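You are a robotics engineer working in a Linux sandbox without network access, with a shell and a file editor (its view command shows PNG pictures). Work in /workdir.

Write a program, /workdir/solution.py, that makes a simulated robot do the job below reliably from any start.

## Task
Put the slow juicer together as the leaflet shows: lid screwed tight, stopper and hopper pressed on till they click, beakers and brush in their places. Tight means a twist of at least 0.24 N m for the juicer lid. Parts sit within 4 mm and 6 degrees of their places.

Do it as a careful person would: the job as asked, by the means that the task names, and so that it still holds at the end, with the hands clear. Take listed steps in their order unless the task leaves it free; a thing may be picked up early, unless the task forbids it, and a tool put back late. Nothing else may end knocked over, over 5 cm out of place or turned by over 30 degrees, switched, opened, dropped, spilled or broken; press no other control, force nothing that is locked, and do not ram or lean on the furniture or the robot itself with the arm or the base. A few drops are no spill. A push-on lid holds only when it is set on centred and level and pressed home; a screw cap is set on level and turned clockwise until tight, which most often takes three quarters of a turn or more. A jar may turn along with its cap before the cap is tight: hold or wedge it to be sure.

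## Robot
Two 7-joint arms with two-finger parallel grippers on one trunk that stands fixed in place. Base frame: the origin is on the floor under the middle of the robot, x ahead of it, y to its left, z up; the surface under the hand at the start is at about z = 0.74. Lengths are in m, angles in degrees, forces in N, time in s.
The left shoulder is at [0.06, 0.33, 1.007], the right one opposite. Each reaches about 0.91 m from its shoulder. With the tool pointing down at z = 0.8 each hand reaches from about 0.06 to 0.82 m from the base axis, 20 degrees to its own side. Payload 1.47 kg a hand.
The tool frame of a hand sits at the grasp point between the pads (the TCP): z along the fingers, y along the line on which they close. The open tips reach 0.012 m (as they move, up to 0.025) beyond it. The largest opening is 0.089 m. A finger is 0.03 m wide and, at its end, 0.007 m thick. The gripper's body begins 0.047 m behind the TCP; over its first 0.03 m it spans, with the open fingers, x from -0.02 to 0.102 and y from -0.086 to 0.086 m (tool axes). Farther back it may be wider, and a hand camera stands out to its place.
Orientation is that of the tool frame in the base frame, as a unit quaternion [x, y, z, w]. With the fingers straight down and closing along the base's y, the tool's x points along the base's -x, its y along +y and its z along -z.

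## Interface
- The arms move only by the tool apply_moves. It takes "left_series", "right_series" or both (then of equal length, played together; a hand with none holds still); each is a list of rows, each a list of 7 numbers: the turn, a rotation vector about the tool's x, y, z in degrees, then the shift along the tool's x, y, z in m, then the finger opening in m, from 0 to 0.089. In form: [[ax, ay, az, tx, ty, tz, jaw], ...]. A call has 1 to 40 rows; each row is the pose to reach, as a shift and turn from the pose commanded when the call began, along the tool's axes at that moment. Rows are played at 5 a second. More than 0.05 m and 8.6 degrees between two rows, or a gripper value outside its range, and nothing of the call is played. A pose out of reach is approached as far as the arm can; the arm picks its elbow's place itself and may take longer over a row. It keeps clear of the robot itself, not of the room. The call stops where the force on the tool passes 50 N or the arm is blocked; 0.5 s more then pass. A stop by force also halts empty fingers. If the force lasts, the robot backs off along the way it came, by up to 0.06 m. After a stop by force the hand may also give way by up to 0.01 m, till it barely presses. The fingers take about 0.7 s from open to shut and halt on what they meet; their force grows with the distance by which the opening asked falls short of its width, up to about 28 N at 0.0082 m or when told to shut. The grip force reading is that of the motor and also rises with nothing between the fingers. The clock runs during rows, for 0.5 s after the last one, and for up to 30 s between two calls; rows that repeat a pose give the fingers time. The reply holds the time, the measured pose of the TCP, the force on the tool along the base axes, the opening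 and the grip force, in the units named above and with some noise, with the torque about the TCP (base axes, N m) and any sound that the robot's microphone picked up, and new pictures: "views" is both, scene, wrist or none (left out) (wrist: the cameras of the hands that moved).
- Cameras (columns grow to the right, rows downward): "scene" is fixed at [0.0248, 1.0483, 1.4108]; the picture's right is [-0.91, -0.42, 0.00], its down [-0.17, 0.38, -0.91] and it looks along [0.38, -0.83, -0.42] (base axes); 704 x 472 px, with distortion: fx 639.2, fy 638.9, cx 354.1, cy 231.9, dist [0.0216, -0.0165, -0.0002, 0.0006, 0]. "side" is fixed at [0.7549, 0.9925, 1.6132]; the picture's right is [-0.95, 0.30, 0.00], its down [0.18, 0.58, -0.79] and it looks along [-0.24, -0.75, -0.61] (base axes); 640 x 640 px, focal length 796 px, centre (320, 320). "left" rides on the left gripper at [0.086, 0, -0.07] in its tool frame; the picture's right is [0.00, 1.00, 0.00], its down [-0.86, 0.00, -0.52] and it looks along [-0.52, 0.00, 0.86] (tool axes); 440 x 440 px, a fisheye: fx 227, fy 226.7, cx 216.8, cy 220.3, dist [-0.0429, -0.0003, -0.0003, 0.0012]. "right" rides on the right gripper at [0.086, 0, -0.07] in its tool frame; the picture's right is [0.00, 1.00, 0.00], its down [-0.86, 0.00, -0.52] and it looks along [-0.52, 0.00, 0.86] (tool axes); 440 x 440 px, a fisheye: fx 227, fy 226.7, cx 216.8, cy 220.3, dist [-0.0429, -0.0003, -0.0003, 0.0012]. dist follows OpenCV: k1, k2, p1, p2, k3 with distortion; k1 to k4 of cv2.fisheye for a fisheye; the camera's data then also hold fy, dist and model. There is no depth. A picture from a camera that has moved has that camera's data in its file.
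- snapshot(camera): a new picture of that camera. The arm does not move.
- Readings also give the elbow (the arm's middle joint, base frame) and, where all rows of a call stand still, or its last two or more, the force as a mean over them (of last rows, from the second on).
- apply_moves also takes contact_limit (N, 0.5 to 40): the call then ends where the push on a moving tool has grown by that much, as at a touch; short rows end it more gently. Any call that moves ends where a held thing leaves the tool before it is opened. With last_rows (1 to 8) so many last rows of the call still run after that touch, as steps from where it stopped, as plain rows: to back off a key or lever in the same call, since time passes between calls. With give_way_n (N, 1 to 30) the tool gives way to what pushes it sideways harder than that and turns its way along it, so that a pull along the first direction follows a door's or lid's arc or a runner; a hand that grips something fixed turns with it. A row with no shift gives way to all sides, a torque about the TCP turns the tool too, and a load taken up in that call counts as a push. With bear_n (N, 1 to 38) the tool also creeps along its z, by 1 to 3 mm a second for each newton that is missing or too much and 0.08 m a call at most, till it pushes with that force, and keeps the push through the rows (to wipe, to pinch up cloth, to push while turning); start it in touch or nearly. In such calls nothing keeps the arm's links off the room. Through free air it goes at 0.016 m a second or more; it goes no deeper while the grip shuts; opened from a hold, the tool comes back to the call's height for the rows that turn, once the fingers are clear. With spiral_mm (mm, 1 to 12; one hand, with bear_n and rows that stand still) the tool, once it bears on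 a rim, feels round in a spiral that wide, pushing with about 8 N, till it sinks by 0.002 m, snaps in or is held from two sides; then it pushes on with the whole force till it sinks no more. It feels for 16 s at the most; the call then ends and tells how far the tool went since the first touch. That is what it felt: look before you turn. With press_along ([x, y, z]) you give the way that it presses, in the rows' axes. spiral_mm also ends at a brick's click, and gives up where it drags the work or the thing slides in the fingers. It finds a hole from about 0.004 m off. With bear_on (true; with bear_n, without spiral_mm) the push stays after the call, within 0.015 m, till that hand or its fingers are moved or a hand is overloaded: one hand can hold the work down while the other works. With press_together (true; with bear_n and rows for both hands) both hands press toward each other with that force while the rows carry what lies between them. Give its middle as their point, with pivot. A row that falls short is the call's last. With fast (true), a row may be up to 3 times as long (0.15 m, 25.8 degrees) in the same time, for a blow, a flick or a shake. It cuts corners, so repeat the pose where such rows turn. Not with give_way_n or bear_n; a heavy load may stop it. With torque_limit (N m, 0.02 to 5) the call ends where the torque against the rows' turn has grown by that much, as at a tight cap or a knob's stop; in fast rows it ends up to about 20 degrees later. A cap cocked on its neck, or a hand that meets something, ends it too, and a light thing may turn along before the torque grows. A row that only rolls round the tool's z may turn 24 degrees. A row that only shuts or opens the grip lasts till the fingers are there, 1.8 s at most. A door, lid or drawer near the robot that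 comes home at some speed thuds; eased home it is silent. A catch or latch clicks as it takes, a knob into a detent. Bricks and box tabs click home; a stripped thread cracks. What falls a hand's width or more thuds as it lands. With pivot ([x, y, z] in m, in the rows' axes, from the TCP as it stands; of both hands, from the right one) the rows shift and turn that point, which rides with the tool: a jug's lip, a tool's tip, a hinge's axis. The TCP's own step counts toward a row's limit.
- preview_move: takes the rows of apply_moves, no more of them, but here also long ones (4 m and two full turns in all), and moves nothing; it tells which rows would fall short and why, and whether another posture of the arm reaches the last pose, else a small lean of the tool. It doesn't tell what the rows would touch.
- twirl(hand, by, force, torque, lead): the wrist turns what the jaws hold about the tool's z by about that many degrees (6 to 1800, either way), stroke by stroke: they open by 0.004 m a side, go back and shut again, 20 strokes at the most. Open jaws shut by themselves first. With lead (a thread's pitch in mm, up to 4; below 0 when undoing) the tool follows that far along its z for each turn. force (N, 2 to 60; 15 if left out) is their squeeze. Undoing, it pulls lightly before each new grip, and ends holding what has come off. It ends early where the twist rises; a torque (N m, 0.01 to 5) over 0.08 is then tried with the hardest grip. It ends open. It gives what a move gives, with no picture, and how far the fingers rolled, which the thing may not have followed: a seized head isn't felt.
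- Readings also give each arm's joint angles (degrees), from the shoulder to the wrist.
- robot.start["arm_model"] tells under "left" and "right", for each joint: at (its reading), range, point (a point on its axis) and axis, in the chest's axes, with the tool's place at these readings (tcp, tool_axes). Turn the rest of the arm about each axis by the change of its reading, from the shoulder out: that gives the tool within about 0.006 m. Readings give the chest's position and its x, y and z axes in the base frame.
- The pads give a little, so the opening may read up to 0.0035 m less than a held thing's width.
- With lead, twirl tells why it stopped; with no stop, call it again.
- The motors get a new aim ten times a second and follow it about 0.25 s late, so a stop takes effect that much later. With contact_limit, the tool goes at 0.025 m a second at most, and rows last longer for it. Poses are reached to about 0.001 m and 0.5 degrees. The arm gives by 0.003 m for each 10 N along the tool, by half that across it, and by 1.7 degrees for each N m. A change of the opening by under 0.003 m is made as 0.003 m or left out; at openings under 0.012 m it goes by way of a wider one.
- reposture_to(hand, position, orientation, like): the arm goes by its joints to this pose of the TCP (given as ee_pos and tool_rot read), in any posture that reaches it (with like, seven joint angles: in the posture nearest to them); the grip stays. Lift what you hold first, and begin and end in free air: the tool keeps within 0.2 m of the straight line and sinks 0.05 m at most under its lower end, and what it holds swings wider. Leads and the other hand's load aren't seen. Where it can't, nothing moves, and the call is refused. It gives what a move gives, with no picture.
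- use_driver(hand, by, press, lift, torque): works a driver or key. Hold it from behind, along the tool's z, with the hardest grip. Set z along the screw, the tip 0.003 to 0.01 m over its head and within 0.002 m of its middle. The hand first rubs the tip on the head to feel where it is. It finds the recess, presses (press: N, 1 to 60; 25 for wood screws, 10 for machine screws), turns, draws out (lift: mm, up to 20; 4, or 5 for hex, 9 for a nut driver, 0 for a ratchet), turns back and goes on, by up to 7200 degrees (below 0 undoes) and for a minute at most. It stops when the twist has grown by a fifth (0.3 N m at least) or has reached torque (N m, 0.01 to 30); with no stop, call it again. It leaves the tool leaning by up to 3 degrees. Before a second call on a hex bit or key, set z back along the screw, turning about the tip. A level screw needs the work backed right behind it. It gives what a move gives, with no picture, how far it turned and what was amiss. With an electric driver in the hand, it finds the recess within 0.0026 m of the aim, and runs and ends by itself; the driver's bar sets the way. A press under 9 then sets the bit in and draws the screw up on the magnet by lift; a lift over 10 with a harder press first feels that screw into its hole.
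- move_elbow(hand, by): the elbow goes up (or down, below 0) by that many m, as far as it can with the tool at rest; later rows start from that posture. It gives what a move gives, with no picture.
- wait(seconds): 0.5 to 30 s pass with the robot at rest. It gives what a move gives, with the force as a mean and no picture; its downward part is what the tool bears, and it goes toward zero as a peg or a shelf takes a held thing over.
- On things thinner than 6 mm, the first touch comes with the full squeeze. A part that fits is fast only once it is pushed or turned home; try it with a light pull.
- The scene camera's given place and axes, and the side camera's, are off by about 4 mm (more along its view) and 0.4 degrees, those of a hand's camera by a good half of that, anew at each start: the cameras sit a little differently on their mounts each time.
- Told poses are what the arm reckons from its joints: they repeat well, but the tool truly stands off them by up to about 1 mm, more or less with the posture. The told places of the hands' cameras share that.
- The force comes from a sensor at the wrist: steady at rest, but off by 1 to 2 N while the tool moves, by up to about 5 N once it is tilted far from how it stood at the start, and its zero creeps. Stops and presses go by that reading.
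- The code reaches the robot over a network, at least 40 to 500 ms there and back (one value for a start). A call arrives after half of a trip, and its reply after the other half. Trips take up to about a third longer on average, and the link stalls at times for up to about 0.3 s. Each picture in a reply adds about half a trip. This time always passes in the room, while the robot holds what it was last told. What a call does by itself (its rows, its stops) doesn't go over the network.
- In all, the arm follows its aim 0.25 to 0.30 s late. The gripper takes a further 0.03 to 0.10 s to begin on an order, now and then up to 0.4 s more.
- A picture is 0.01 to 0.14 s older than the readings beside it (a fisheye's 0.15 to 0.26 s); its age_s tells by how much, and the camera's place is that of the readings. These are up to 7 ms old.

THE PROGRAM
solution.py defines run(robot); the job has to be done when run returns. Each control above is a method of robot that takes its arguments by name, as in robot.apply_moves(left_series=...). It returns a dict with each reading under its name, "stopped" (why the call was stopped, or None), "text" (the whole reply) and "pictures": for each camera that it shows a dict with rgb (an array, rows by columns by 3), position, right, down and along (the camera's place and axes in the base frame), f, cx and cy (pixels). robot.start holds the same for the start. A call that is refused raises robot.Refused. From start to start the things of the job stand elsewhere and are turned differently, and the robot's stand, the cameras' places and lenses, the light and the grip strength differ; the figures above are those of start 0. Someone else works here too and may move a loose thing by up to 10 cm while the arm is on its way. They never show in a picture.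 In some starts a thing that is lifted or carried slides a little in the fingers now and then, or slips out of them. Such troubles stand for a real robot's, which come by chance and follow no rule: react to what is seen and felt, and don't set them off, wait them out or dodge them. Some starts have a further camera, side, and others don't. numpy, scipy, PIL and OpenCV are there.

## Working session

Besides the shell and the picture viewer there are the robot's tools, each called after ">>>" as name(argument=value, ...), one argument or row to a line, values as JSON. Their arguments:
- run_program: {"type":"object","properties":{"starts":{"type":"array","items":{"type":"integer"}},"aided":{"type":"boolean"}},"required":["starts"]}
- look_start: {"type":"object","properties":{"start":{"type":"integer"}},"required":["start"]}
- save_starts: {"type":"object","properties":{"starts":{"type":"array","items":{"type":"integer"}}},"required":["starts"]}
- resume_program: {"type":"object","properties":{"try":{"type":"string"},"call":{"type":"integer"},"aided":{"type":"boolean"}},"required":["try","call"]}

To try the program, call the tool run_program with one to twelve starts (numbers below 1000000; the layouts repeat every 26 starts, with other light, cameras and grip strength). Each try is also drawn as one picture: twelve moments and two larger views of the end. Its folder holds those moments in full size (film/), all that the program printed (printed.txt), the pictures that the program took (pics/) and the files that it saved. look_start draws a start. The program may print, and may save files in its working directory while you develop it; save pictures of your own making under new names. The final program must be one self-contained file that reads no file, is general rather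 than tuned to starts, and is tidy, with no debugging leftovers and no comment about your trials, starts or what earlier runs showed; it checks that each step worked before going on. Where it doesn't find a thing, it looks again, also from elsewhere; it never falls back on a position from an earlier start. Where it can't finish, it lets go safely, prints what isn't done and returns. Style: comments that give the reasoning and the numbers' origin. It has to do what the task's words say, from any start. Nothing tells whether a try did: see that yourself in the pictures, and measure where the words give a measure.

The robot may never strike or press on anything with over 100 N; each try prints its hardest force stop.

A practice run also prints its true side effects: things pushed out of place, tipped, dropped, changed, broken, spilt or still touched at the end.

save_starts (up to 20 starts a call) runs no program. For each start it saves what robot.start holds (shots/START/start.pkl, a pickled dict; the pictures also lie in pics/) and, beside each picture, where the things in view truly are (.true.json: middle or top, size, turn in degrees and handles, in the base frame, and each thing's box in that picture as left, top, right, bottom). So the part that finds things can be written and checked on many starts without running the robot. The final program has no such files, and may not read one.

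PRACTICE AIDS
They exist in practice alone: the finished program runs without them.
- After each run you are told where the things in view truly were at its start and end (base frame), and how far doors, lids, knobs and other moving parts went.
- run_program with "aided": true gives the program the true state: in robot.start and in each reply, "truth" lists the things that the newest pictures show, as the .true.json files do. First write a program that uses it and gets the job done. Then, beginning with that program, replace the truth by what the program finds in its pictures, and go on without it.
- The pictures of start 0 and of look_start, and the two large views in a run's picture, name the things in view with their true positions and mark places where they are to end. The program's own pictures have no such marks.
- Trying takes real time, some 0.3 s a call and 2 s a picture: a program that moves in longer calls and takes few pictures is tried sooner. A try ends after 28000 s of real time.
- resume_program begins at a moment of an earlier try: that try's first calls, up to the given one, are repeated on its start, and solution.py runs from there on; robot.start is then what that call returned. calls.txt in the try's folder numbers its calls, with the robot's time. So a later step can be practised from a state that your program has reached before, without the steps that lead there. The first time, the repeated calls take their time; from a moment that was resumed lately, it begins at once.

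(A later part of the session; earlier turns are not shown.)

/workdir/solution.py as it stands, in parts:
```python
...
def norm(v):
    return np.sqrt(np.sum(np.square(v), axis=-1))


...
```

View /workdir/runs/042_start307/film.png

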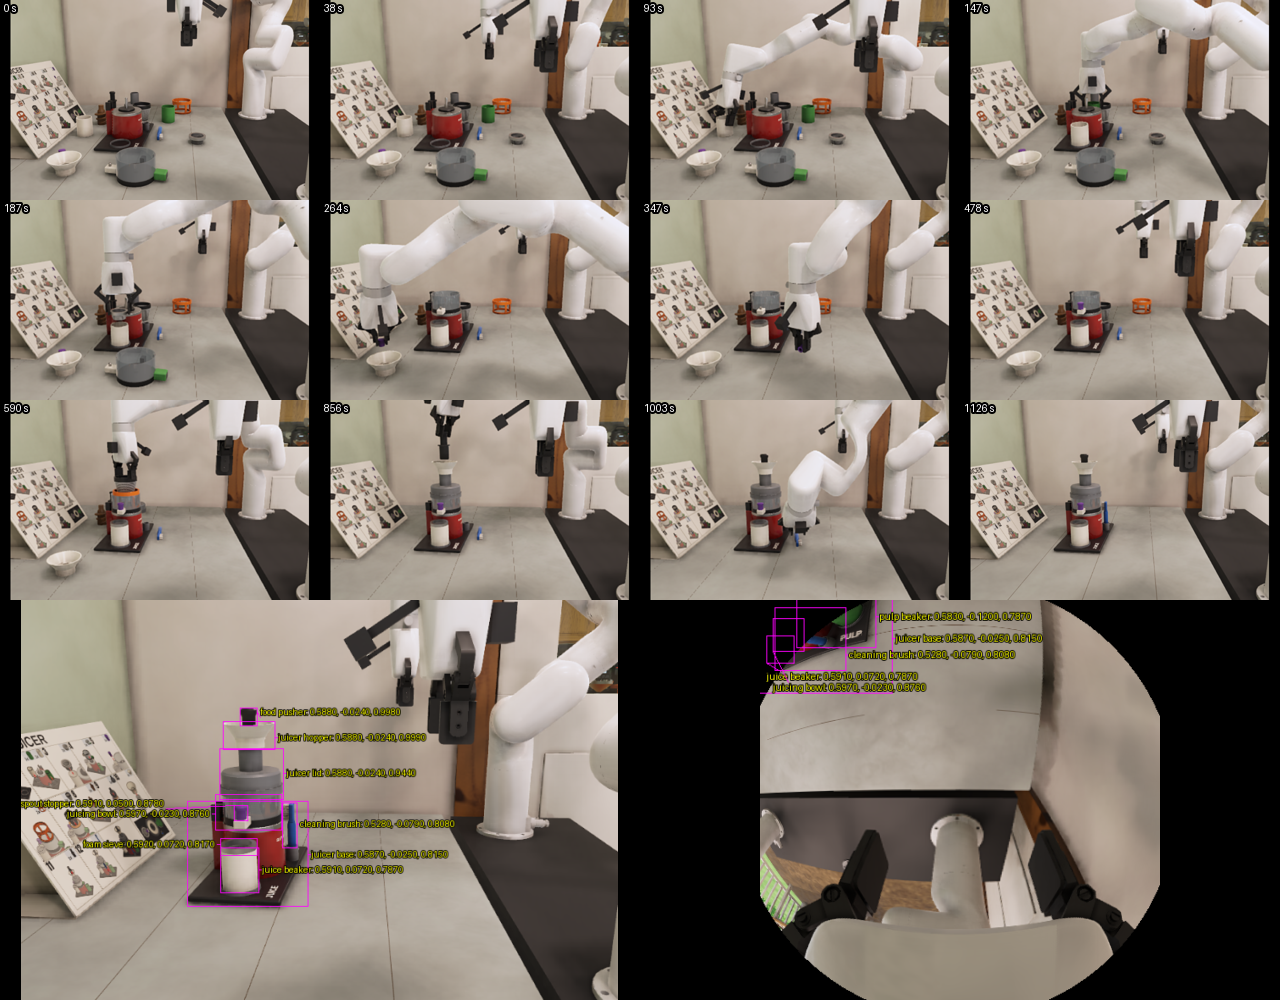

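```bash
cd /workdir && export OMP_NUM_THREADS=1 && cat > dev/final_check.py <<'E'
import numpy as np, sys
sys.path.insert(0,'/workdir'); sys.dont_write_bytecode=True
import solution as S
names="base juice pulp sieve bowl wiper strainer auger pusher brush stopper lid hopper".split()
D={
300:"576 -127 815 -89;575 -31 787 -169;579 -224 787 -154;575 -31 817 90;587 -125 876 -88;577 -126 888 -88;577 -127 893 -71;575 -128 903 177;577 -126 998 -53;521 -185 808 -91;575 -53 878 -156;577 -127 944 180;577 -127 999 105",
301:"589 -82 815 -91;591 13 787 -106;587 -178 787 -32;591 14 817 -126;600 -80 876 -91;591 -80 888 0;591 -81 893 84;589 -82 903 -156;591 -82 998 -102;532 -136 808 -91;592 -8 878 -112;591 -82 944 -171;591 -82 999 160",
302:"596 -28 815 -94;603 68 787 -78;590 -123 787 -92;604 68 817 -59;604 -27 876 -95;594 -27 888 86;595 -28 893 103;594 -28 903 145;594 -29 998 50;536 -79 808 -96;601 46 878 -171;595 -28 944 -6;595 -28 999 80",
303:"595 -31 815 -88;590 65 787 104;599 -126 787 104;591 65 817 -51;605 -28 876 -88;596 -29 888 4;596 -30 893 -95;595 -28 903 72;597 -30 998 -7;541 -88 808 -87;593 44 878 -9;596 -30 944 60;596 -30 999 93",
304:"586 -48 815 -91;588 47 787 -79;586 -145 787 -170;588 47 818 -19;597 -47 876 -90;587 -49 888 -86;586 -49 893 1;586 -47 903 96;588 -48 998 -82;530 -104 808 -92;588 25 878 -138;587 -49 944 -164;587 -49 999 7",
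305:"593 -72 815 -97;604 23 787 -41;583 -167 787 -85;604 23 817 -167;604 -72 876 -96;593 -73 888 -96;593 -73 893 -116;594 -74 903 -100;595 -72 998 49;530 -120 808 -97;602 2 878 -125;594 -72 944 31;594 -72 999 90",
306:"589 -15 815 -90;589 81 787 -165;589 -110 787 179;589 80 817 107;600 -12 876 -90;590 -15 888 3;589 -14 893 -105;590 -15 903 -66;590 -14 998 171;532 -71 808 -91;590 60 878 -84;590 -14 944 70;590 -14 999 88",
307:"587 -25 815 -93;591 72 787 -79;583 -120 787 64;592 72 817 147;597 -23 876 -92;586 -24 888 90;587 -24 893 -97;587 -23 903 116;588 -24 998 133;528 -79 808 -95;591 50 878 -138;588 -24 944 -39;588 -24 999 28",
308:"583 -115 815 -89;581 -18 787 -104;585 -210 787 -149;582 -18 817 63;594 -113 876 -88;583 -115 888 -89;583 -115 893 162;585 -115 903 -31;585 -115 998 -134;528 -172 808 -91;582 -40 878 15;584 -114 944 -105;584 -114 999 92",
309:"590 -30 815 -90;590 65 787 -1;589 -125 787 -168;590 65 817 -52;599 -28 876 -89;590 -31 888 -178;589 -30 893 -93;589 -29 903 112;589 -29 998 -133;533 -86 808 -91;589 44 878 -80;590 -30 944 172;590 -30 999 103",
310:"609 -47 815 -88;605 48 787 100;613 -143 787 49;606 48 817 -80;620 -45 876 -87;611 -47 888 -175;610 -47 893 -101;611 -46 903 32;612 -48 998 71;554 -105 808 -89;607 27 878 -25;611 -47 945 -84;611 -47 999 -168",
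311:"574 -50 815 -90;573 46 787 75;574 -146 787 -132;573 46 817 179;585 -48 876 -89;575 -49 888 -89;575 -50 893 -89;573 -50 903 156;576 -50 998 -123;517 -106 808 -93;574 24 878 -13;575 -50 944 81;575 -50 999 77"}
R=[]
for k,s in D.items():
    A=np.array([[float(x) for x in r.split()] for r in s.split(';')])
    c,n=np.cos(np.radians(A[0,3])),np.sin(np.radians(A[0,3]))
    d=A-A[0]; d[:,:2]=d[:,:2]@np.array([[c,-n],[n,c]]); d[:,3]=(d[:,3]+180)%360-180
    R.append(d)
R=np.array(R)
axis={'wiper','strainer','auger','pusher','lid','hopper'}
for i,nm in enumerate(names[1:],1):
    ref=np.zeros(2) if nm in axis else np.median(R[:,i,:2],0)
    print(f"{nm:9s} ref {ref.round(1)} worst xy {np.linalg.norm(R[:,i,:2]-ref,axis=1).max():.1f} mm  z spread {np.ptp(R[:,i,2]):.0f}", 'yaw',R[:,i,3].astype(int) if nm in('bowl','brush') else ((R[:,i,3]+45)%90-45).astype(int) if nm=='wiper' else '')
E
python dev/final_check.py
python - <<'E'
from PIL import Image
import glob
fs=[sorted(glob.glob(d+'/film/*.png'))[-1] for d in sorted(glob.glob('/workdir/runs/04[12]_start3*'))]
ims=[Image.open(f).convert('RGB') for f in fs]
print(ims[0].size)
w,h=ims[0].size
W,H=400,int(400*h/w*1.25)
M=Image.new('RGB',(W*4,H*3))
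for i,im in enumerate(ims):
    M.paste(im.crop((int(w*.05),0,int(w*.85),h)).resize((W,H)),((i%4)*W,(i//4)*H))
M.save('/workdir/v/ends_041_042.png')
E
grep -n -i -E "start[s ]|trial|earlier run|debug|truth|TODO|open\(|pickle|\.save|imwrite" solution.py | head -30; grep -n "print(" solution.py; md5sum solution.py runs/042_start311/solution.py
```

```text
juice     ref [-96.   -0.2] worst xy 1.5 mm  z spread 0 yaw 
pulp      ref [95.3  0.6] worst xy 1.9 mm  z spread 0 yaw 
sieve     ref [-96.    0.2] worst xy 1.2 mm  z spread 1 yaw 
bowl      ref [-1.9 11. ] worst xy 3.1 mm  z spread 0 yaw [ 1  0 -1  0  1  1  0  1  1  1  1  1]
wiper     ref [0. 0.] worst xy 2.8 mm  z spread 0 yaw [1 1 0 2 5 1 3 3 0 2 3 1]
strainer  ref [0. 0.] worst xy 2.2 mm  z spread 0 yaw 
auger     ref [0. 0.] worst xy 3.0 mm  z spread 0 yaw 
pusher    ref [0. 0.] worst xy 3.2 mm  z spread 0 yaw 
brush     ref [ 56.  -56.2] worst xy 1.5 mm  z spread 0 yaw [-2  0 -2  1 -1  0 -1 -2 -2 -1 -1 -3]
stopper   ref [-74.1   0.3] worst xy 1.4 mm  z spread 0 yaw 
lid       ref [0. 0.] worst xy 2.0 mm  z spread 1 yaw 
hopper    ref [0. 0.] worst xy 2.0 mm  z spread 0 yaw 
(640, 400)
1687:        need = np.minimum(at_start + 0.2 * gone, at_goal + 0.2 * (gone[:, -1:] - gone))
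2360:            print(f"Setback: {setback}")
2382:            print(f"Stopped by {error!r}")
2390:        print(f"Not done: {undone}" if undone else "The juicer is put together.")
182b6686fe526559dddddc002529a48b  solution.py
182b6686fe526559dddddc002529a48b  runs/042_start311/solution.py
```

View /workdir/v/ends_041_042.png

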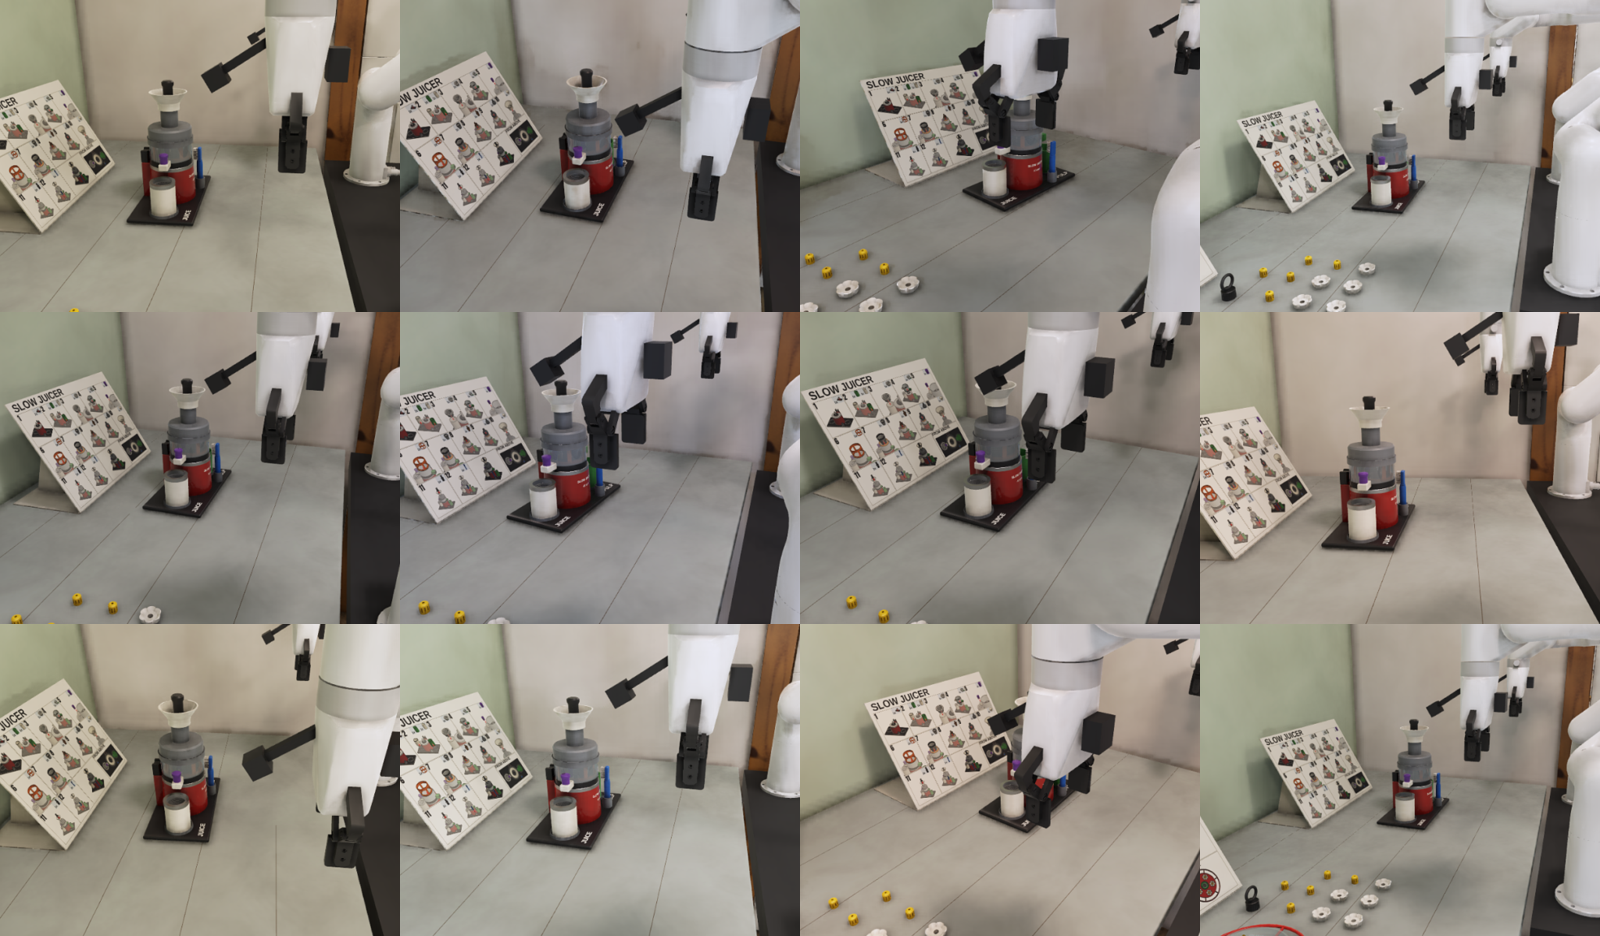

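>>> run_program(
  starts=[321,322,323,324,325],
)

```text
start 321: the program ran to its end; ended at 802 s after 364 calls; force stops 0; side effects: none; picture: runs/043_start321/film.png
truly, at the start (base frame, m): juicer base middle [0.625, -0.006, 0.815], turned -83.0 degrees; juice beaker middle [0.358, 0.064, 0.775], turned -120.0 degrees; pulp beaker middle [0.704, -0.244, 0.775], turned -23.0 degrees; foam sieve middle [0.404, 0.222, 0.753], turned 120.0 degrees; juicing bowl middle [0.627, 0.29, 0.771], turned 85.0 degrees; wiper frame middle [0.321, -0.098, 0.77], turned 127.0 degrees; strainer cone middle [0.393, -0.359, 0.775], turned -58.0 degrees; auger middle [0.823, -0.343, 0.782], turned 125.0 degrees; food pusher middle [0.384, -0.246, 0.788], turned -46.0 degrees; cleaning brush middle [0.445, -0.069, 0.748], turned -7.0 degrees; spout stopper middle [0.751, 0.106, 0.751], turned -112.0 degrees; juicer lid middle [0.57, -0.291, 0.787], turned -65.0 degrees; juicer hopper middle [0.778, 0.278, 0.761], turned -91.0 degrees; feeder flower middle [0.485, 0.415, 0.746], turned -44.0 degrees; bee guard middle [0.555, 0.415, 0.748], turned 90.0 degrees; bee guard middle [0.625, 0.415, 0.748], turned 90.0 degrees
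truly, at the end (base frame, m): juicer base middle [0.625, -0.006, 0.815], turned -83.0 degrees; juice beaker middle [0.614, 0.089, 0.787], turned -140.0 degrees; pulp beaker middle [0.637, -0.102, 0.787], turned 6.0 degrees; foam sieve middle [0.615, 0.089, 0.817], turned 96.0 degrees; juicing bowl middle [0.633, -0.003, 0.876], turned -83.0 degrees; wiper frame middle [0.623, -0.004, 0.888], turned -173.0 degrees; strainer cone middle [0.624, -0.005, 0.893], turned -52.0 degrees; auger middle [0.623, -0.005, 0.903], turned 119.0 degrees; food pusher middle [0.624, -0.005, 0.998], turned -9.0 degrees; cleaning brush middle [0.575, -0.068, 0.808], turned -84.0 degrees; spout stopper middle [0.615, 0.068, 0.878], turned -134.0 degrees; juicer lid middle [0.624, -0.005, 0.944], turned 135.0 degrees; juicer hopper middle [0.624, -0.005, 0.999], turned -86.0 degrees; feeder flower middle [0.485, 0.415, 0.746], turned -44.0 degrees; feeder flower middle [0.485, 0.485, 0.746], turned -67.0 degrees; bee guard middle [0.555, 0.415, 0.748], turned 90.0 degrees
Setback: the pulp beaker is not where it was
The juicer is put together.

start 322: the program ran to its end; ended at 792 s after 377 calls; force stops 0; side effects: none; picture: runs/043_start322/film.png
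truly, at the start (base frame, m): juicer base middle [0.59, -0.03, 0.815], turned -90.0 degrees; juice beaker middle [0.341, 0.014, 0.775], turned 2.0 degrees; pulp beaker middle [0.417, -0.15, 0.775], turned 176.0 degrees; foam sieve middle [0.419, 0.313, 0.753], turned -41.0 degrees; juicing bowl middle [0.571, 0.249, 0.771], turned -170.0 degrees; wiper frame middle [0.662, -0.252, 0.77], turned -140.0 degrees; strainer cone middle [0.43, -0.262, 0.775], turned -124.0 degrees; auger middle [0.733, 0.094, 0.782], turned -46.0 degrees; food pusher middle [0.718, -0.382, 0.788], turned -125.0 degrees; cleaning brush middle [0.442, -0.011, 0.748], turned -7.0 degrees; spout stopper middle [0.755, -0.021, 0.751], turned 53.0 degrees; juicer lid middle [0.613, -0.407, 0.787], turned -91.0 degrees; juicer hopper middle [0.738, 0.324, 0.761], turned 172.0 degrees; feeder flower middle [0.485, 0.415, 0.746], turned -44.0 degrees; bee guard middle [0.555, 0.415, 0.748], turned 90.0 degrees; feeder flower middle [0.485, 0.485, 0.746], turned -67.0 degrees
truly, at the end (base frame, m): juicer base middle [0.59, -0.03, 0.815], turned -90.0 degrees; juice beaker middle [0.591, 0.066, 0.787], turned -12.0 degrees; pulp beaker middle [0.591, -0.126, 0.787], turned -165.0 degrees; foam sieve middle [0.592, 0.065, 0.817], turned -75.0 degrees; juicing bowl middle [0.601, -0.029, 0.876], turned -89.0 degrees; wiper frame middle [0.591, -0.031, 0.888], turned -178.0 degrees; strainer cone middle [0.591, -0.03, 0.893], turned -128.0 degrees; auger middle [0.592, -0.031, 0.903], turned -45.0 degrees; food pusher middle [0.591, -0.03, 0.998], turned -124.0 degrees; cleaning brush middle [0.534, -0.086, 0.808], turned -92.0 degrees; spout stopper middle [0.591, 0.044, 0.878], turned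 100.0 degrees; juicer lid middle [0.592, -0.03, 0.944], turned 121.0 degrees; juicer hopper middle [0.592, -0.03, 0.999], turned 170.0 degrees; feeder flower middle [0.485, 0.415, 0.746], turned -44.0 degrees; feeder flower middle [0.485, 0.485, 0.746], turned -67.0 degrees; bee guard middle [0.555, 0.415, 0.748], turned 90.0 degrees
Setback: the strainer cone is not where it was
The juicer is put together.

start 323: the program ran to its end; ended at 673 s after 318 calls; force stops 0; side effects: none; picture: runs/043_start323/film.png
truly, at the start (base frame, m): juicer base middle [0.576, -0.012, 0.815], turned -91.0 degrees; juice beaker middle [0.355, 0.077, 0.775], turned 124.0 degrees; pulp beaker middle [0.329, -0.124, 0.775], turned -164.0 degrees; foam sieve middle [0.429, 0.278, 0.753], turned -67.0 degrees; juicing bowl middle [0.654, 0.284, 0.771], turned -96.0 degrees; wiper frame middle [0.302, -0.326, 0.77], turned 5.0 degrees; strainer cone middle [0.59, -0.278, 0.775], turned -77.0 degrees; auger middle [0.712, -0.169, 0.782], turned -74.0 degrees; food pusher middle [0.733, -0.283, 0.788], turned -140.0 degrees; cleaning brush middle [0.431, -0.085, 0.748], turned 27.0 degrees; spout stopper middle [0.693, 0.13, 0.751], turned 177.0 degrees; juicer lid middle [0.652, -0.411, 0.787], turned 83.0 degrees; juicer hopper middle [0.726, 0.023, 0.761], turned 84.0 degrees; feeder flower middle [0.485, 0.415, 0.746], turned -44.0 degrees; bee guard middle [0.555, 0.415, 0.748], turned 90.0 degrees; bee guard middle [0.625, 0.415, 0.748], turned 90.0 degrees
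truly, at the end (base frame, m): juicer base middle [0.576, -0.012, 0.815], turned -91.0 degrees; juice beaker middle [0.577, 0.084, 0.787], turned 103.0 degrees; pulp beaker middle [0.575, -0.108, 0.787], turned -158.0 degrees; foam sieve middle [0.577, 0.084, 0.817], turned -65.0 degrees; juicing bowl middle [0.587, -0.01, 0.876], turned -90.0 degrees; wiper frame middle [0.577, -0.011, 0.888], turned 0.0 degrees; strainer cone middle [0.576, -0.012, 0.893], turned -76.0 degrees; auger middle [0.577, -0.013, 0.903], turned -71.0 degrees; food pusher middle [0.578, -0.011, 0.998], turned -141.0 degrees; cleaning brush middle [0.418, 0.216, 0.748], turned -91.0 degrees; spout stopper middle [0.577, 0.063, 0.878], turned 164.0 degrees; juicer lid middle [0.577, -0.011, 0.944], turned -66.0 degrees; juicer hopper middle [0.577, -0.011, 0.999], turned 79.0 degrees; feeder flower middle [0.485, 0.415, 0.746], turned -44.0 degrees; feeder flower middle [0.485, 0.485, 0.746], turned -67.0 degrees; bee guard middle [0.555, 0.415, 0.748], turned 90.0 degrees
Setback: the cleaning brush does not go down
Setback: the cleaning brush sits askew in the fingers
Stopped by KeyError(<<run_path>.Part object at 0x7ff15110da90>)
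Not done: cleaning brush

start 324: the program ran to its end; ended at 839 s after 349 calls; force stops 0; side effects: none; picture: runs/043_start324/film.png
truly, at the start (base frame, m): juicer base middle [0.599, -0.028, 0.815], turned -86.0 degrees; juice beaker middle [0.393, 0.088, 0.775], turned -106.0 degrees; pulp beaker middle [0.426, -0.201, 0.775], turned -98.0 degrees; foam sieve middle [0.498, 0.3, 0.753], turned 113.0 degrees; juicing bowl middle [0.628, 0.262, 0.771], turned -92.0 degrees; wiper frame middle [0.446, -0.386, 0.77], turned -75.0 degrees; strainer cone middle [0.631, -0.255, 0.775], turned -85.0 degrees; auger middle [0.758, -0.118, 0.782], turned -103.0 degrees; food pusher middle [0.752, -0.258, 0.788], turned -9.0 degrees; cleaning brush middle [0.462, -0.026, 0.748], turned 2.0 degrees; spout stopper middle [0.818, 0.271, 0.751], turned -97.0 degrees; juicer lid middle [0.682, -0.408, 0.787], turned -145.0 degrees; juicer hopper middle [0.76, 0.185, 0.761], turned 90.0 degrees
truly, at the end (base frame, m): juicer base middle [0.599, -0.028, 0.815], turned -86.0 degrees; juice beaker middle [0.594, 0.068, 0.787], turned -132.0 degrees; pulp beaker middle [0.605, -0.124, 0.787], turned -75.0 degrees; foam sieve middle [0.594, 0.067, 0.817], turned 80.0 degrees; juicing bowl middle [0.608, -0.025, 0.876], turned -86.0 degrees; wiper frame middle [0.598, -0.028, 0.888], turned 5.0 degrees; strainer cone middle [0.598, -0.027, 0.893], turned -77.0 degrees; auger middle [0.599, -0.029, 0.903], turned -95.0 degrees; food pusher middle [0.599, -0.027, 0.998], turned -2.0 degrees; cleaning brush middle [0.545, -0.087, 0.808], turned -87.0 degrees; spout stopper middle [0.594, 0.046, 0.878], turned -166.0 degrees; juicer lid middle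 [0.599, -0.027, 0.944], turned 52.0 degrees; juicer hopper middle [0.599, -0.027, 0.999], turned 93.0 degrees; feeder flower middle [0.485, 0.415, 0.746], turned -44.0 degrees; feeder flower middle [0.485, 0.485, 0.746], turned -67.0 degrees; bee guard middle [0.555, 0.415, 0.748], turned 90.0 degrees
The juicer is put together.

start 325: the program ran to its end; ended at 697 s after 368 calls; force stops 0; side effects: none; picture: runs/043_start325/film.png
truly, at the start (base frame, m): juicer base middle [0.59, -0.13, 0.815], turned -90.0 degrees; juice beaker middle [0.43, 0.051, 0.775], turned -161.0 degrees; pulp beaker middle [0.348, -0.305, 0.775], turned -138.0 degrees; foam sieve middle [0.305, 0.115, 0.753], turned -53.0 degrees; juicing bowl middle [0.579, 0.2, 0.771], turned 4.0 degrees; wiper frame middle [0.467, -0.437, 0.77], turned 162.0 degrees; strainer cone middle [0.745, -0.127, 0.775], turned 166.0 degrees; auger middle [0.828, -0.418, 0.782], turned -172.0 degrees; food pusher middle [0.732, -0.251, 0.788], turned 70.0 degrees; cleaning brush middle [0.437, -0.211, 0.748], turned 1.0 degrees; spout stopper middle [0.482, -0.244, 0.751], turned 38.0 degrees; juicer lid middle [0.661, -0.375, 0.787], turned 8.0 degrees; juicer hopper middle [0.748, 0.097, 0.761], turned 94.0 degrees; feeder flower middle [0.485, 0.315, 0.746], turned -44.0 degrees; bee guard middle [0.555, 0.315, 0.748], turned 90.0 degrees; bee guard middle [0.625, 0.315, 0.748], turned 90.0 degrees
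truly, at the end (base frame, m): juicer base middle [0.59, -0.13, 0.815], turned -90.0 degrees; juice beaker middle [0.591, -0.034, 0.787], turned -176.0 degrees; pulp beaker middle [0.591, -0.225, 0.787], turned -131.0 degrees; foam sieve middle [0.591, -0.034, 0.817], turned -37.0 degrees; juicing bowl middle [0.599, -0.127, 0.876], turned -90.0 degrees; wiper frame middle [0.588, -0.128, 0.888], turned 180.0 degrees; strainer cone middle [0.589, -0.129, 0.893], turned 164.0 degrees; auger middle [0.588, -0.13, 0.903], turned -165.0 degrees; food pusher middle [0.59, -0.128, 0.998], turned 73.0 degrees; cleaning brush middle [0.533, -0.185, 0.808], turned -88.0 degrees; spout stopper middle [0.59, -0.055, 0.878], turned 113.0 degrees; juicer lid middle [0.589, -0.129, 0.944], turned -176.0 degrees; juicer hopper middle [0.589, -0.129, 0.999], turned 100.0 degrees; feeder flower middle [0.485, 0.315, 0.746], turned -44.0 degrees; feeder flower middle [0.485, 0.385, 0.746], turned -67.0 degrees; feeder flower middle [0.485, 0.455, 0.746], turned -90.0 degrees
The juicer is put together.
```

```bash
cd /workdir; tail -50 runs/043_start323/calls.txt; ls runs/043_start323/pics | tail -24; cat src/50_world.py
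```

```text
269 552.4 s apply_moves
270 554.5 s reposture_to
271 556.5 s reposture_to
272 557.7 s wait
273 557.9 s snapshot
274 561.6 s apply_moves
275 562.9 s apply_moves
276 564.9 s apply_moves
277 572.4 s apply_moves
278 573.6 s wait
279 573.8 s snapshot
280 575.0 s apply_moves
281 576.8 s apply_moves
282 583.2 s apply_moves
283 584.3 s apply_moves
284 585.9 s apply_moves
285 587.1 s wait
286 587.3 s snapshot
287 590.1 s reposture_to
288 591.3 s reposture_to
289 592.5 s apply_moves
290 595.7 s reposture_to
291 596.9 s wait
292 597.1 s snapshot
293 600.9 s apply_moves
294 602.0 s wait
295 602.2 s snapshot
296 605.1 s apply_moves
297 606.5 s apply_moves
298 608.4 s apply_moves
299 617.3 s apply_moves
300 618.9 s apply_moves
301 620.0 s wait
302 620.3 s snapshot
303 621.8 s apply_moves
304 622.7 s apply_moves
305 624.8 s apply_moves
306 626.0 s wait
307 626.2 s snapshot
308 628.4 s apply_moves
309 647.2 s apply_moves
310 648.9 s apply_moves
311 657.6 s apply_moves
312 658.8 s wait
313 659.1 s snapshot
314 664.4 s apply_moves
315 665.5 s apply_moves
316 667.0 s apply_moves
317 668.5 s apply_moves
318 672.7 s reposture_to
284_left.json
284_left.png
292_left.json
292_left.png
298_right.json
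298_right.png
308_right.json
308_right.png
313_right.json
313_right.png
319_right.json
319_right.png
327_right.json
327_right.png
333_left.json
333_left.png
336_left.json
336_left.png
344_left.json
344_left.png
349_left.json
349_left.png
356_left.json
356_left.png


# ---------------------------------------------------------------------------
# What is known of the room
# ---------------------------------------------------------------------------

AMPLE = 0.03                              # more clearance than this is worth nothing more
SHEET = Solid(Block((0, 306), (-205, 205), (-8, 0)))              # x runs up the sheet
LEAFLET = Solid(*SHEET.pieces, Block((0, 220), (-205, 205), (-120, 0), sharp=False))    # and stand
LEAFLET_LEAN = turn("y", -60)
# Tall things to keep off, with y from the wall: a door post, and the leaflet of another kit.
FIXTURES = (Solid(Block((80, 200), (-50, 15), (0, 900))),
            Solid(Block((790, 1000), (990, 1400), (0, 280))))


class Setback(Exception):
    """A step did not go as planned; look again and have another try."""


class World:
    def __init__(self):
        self.at = {}                      # the pose of each part that is neither held nor lost
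        self.lost = {}                    # where a lost part was last known to be
        self.missing = set()              # lost parts that have been looked for in vain
        self.fitted = set()               # the base, and the parts that are in their places on it
        self.fastened = set()             # those that have clicked home or been screwed tight
        self.wall = None                  # y of the wall on the right
        self.leaflet = None

    def things(self, without=None):
        return [(part.solid, T) for part, T in self.at.items() if part is not without]

    def spots(self):
        return np.vstack([carry(T, part.spots) for part, T in self.at.items()] + [np.zeros((0, 3))])

    def seat(self, part):
        if part.host not in self.at:
            raise Setback(f"the {part.host.name} is lost")
        return self.at[part.host] @ part.place

    def guests(self, part):
        return [guest for guest in self.fitted if guest.host is part]

    def move(self, part, T):
        """A part is seen at T; what sits on it has come along."""
        before = self.lost.pop(part) if part in self.lost else self.at[part]
        for guest in self.guests(part):
            self.move(guest, T @ inverse(before) @ self.at[guest])
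        self.at[part] = T
        self.missing.discard(part)

    def lose(self, part, T):
        self.at.pop(part, None)
        self.fitted.discard(part)
        self.lost[part] = T

    def buried(self, part):
        """Whether another part lies in the way of lifting this one."""
        rises = np.linspace(0.01, 0.04 + part.free, 8)[:, None, None] * UP
        swept = carry(self.at[part], part.body.points) + rises
        return any((solid.distance(carry(inverse(T), swept)) < -3 * MM).any()
                   for other, T in self.at.items()
                   if other is not part and (solid := other.solid).lowest(T) > swept[0, :, 2].min())

    def hiders(self, point, eyes):
        """How many parts hide a point from each eye."""
        count = np.zeros(len(eyes))
        for solid, T in self.things():
            local = carry(inverse(T), np.vstack([point, eyes]))
            count += solid.hides(np.tile(local[0], (len(eyes), 1)), local[1:])
        return count

    def gaps(self, middles, radii, *without):
        """Clearance of each ball. What is known less well counts as that much thicker."""
        radii = np.broadcast_to(radii, middles.shape[:-1])
        gaps = np.minimum(middles[..., 2] - TABLE, middles[..., 1] - self.wall - 6 * MM) - radii
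        things = [(part.solid, T, 0 if part in self.fitted else 3 * MM)
                  for part, T in self.at.items() if part not in without]
        if sought := [part for part in self.lost if part not in self.missing]:
            # A lost part may be anywhere near where it was, or lie on top of the juicer.
            things += [(part.solid, self.lost[part], 0.06) for part in sought]
            things += [(part.solid, shift(z=0.07) @ self.at[part], 0.02) for part in self.fitted]
        things += [(solid, standing(0, self.wall), 6 * MM) for solid in FIXTURES]
        if self.leaflet is not None:
            things.append((LEAFLET, self.leaflet, 6 * MM))
        for solid, T, doubt in things:
            away = middles - carry(T, solid.middle)[0]
            near = np.einsum("...i,...i", away, away) < (solid.size + radii + doubt + AMPLE) ** 2
            if near.any():
                distance = solid.distance(carry(inverse(T), middles[near]))
                gaps[near] = np.minimum(gaps[near], distance - radii[near] - doubt)
        return np.minimum(gaps, AMPLE)

    def hand_gap(self, tools, balls, *without):
        return self.gaps(carry(tools, balls[:, :3]), balls[:, 3], *without).min(-1)

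    def places_aside(self, part):
        """Poses on a clear patch of the table before each arm in which a part can be left."""
        taken = np.vstack([carry(T, solid.points) for solid, T in self.things(part)])[:, :2]
        room = KDTree(taken).query(TABLE_SPOTS[:, :2])[0].clip(None, part.solid.size + 0.07)
        spots = [TABLE_SPOTS[np.argmax(room - 2 * norm(TABLE_SPOTS[:, :2] - (0.43, y)) ** 2)]
                 for y in (0.18, -0.18)]
        return [shift(*spot[:2]) @ spin @ rest for rest in part.lays for spot in spots
                for spin in (SPINS[::4] if is_lying(rest) else SPINS[:1])]
```

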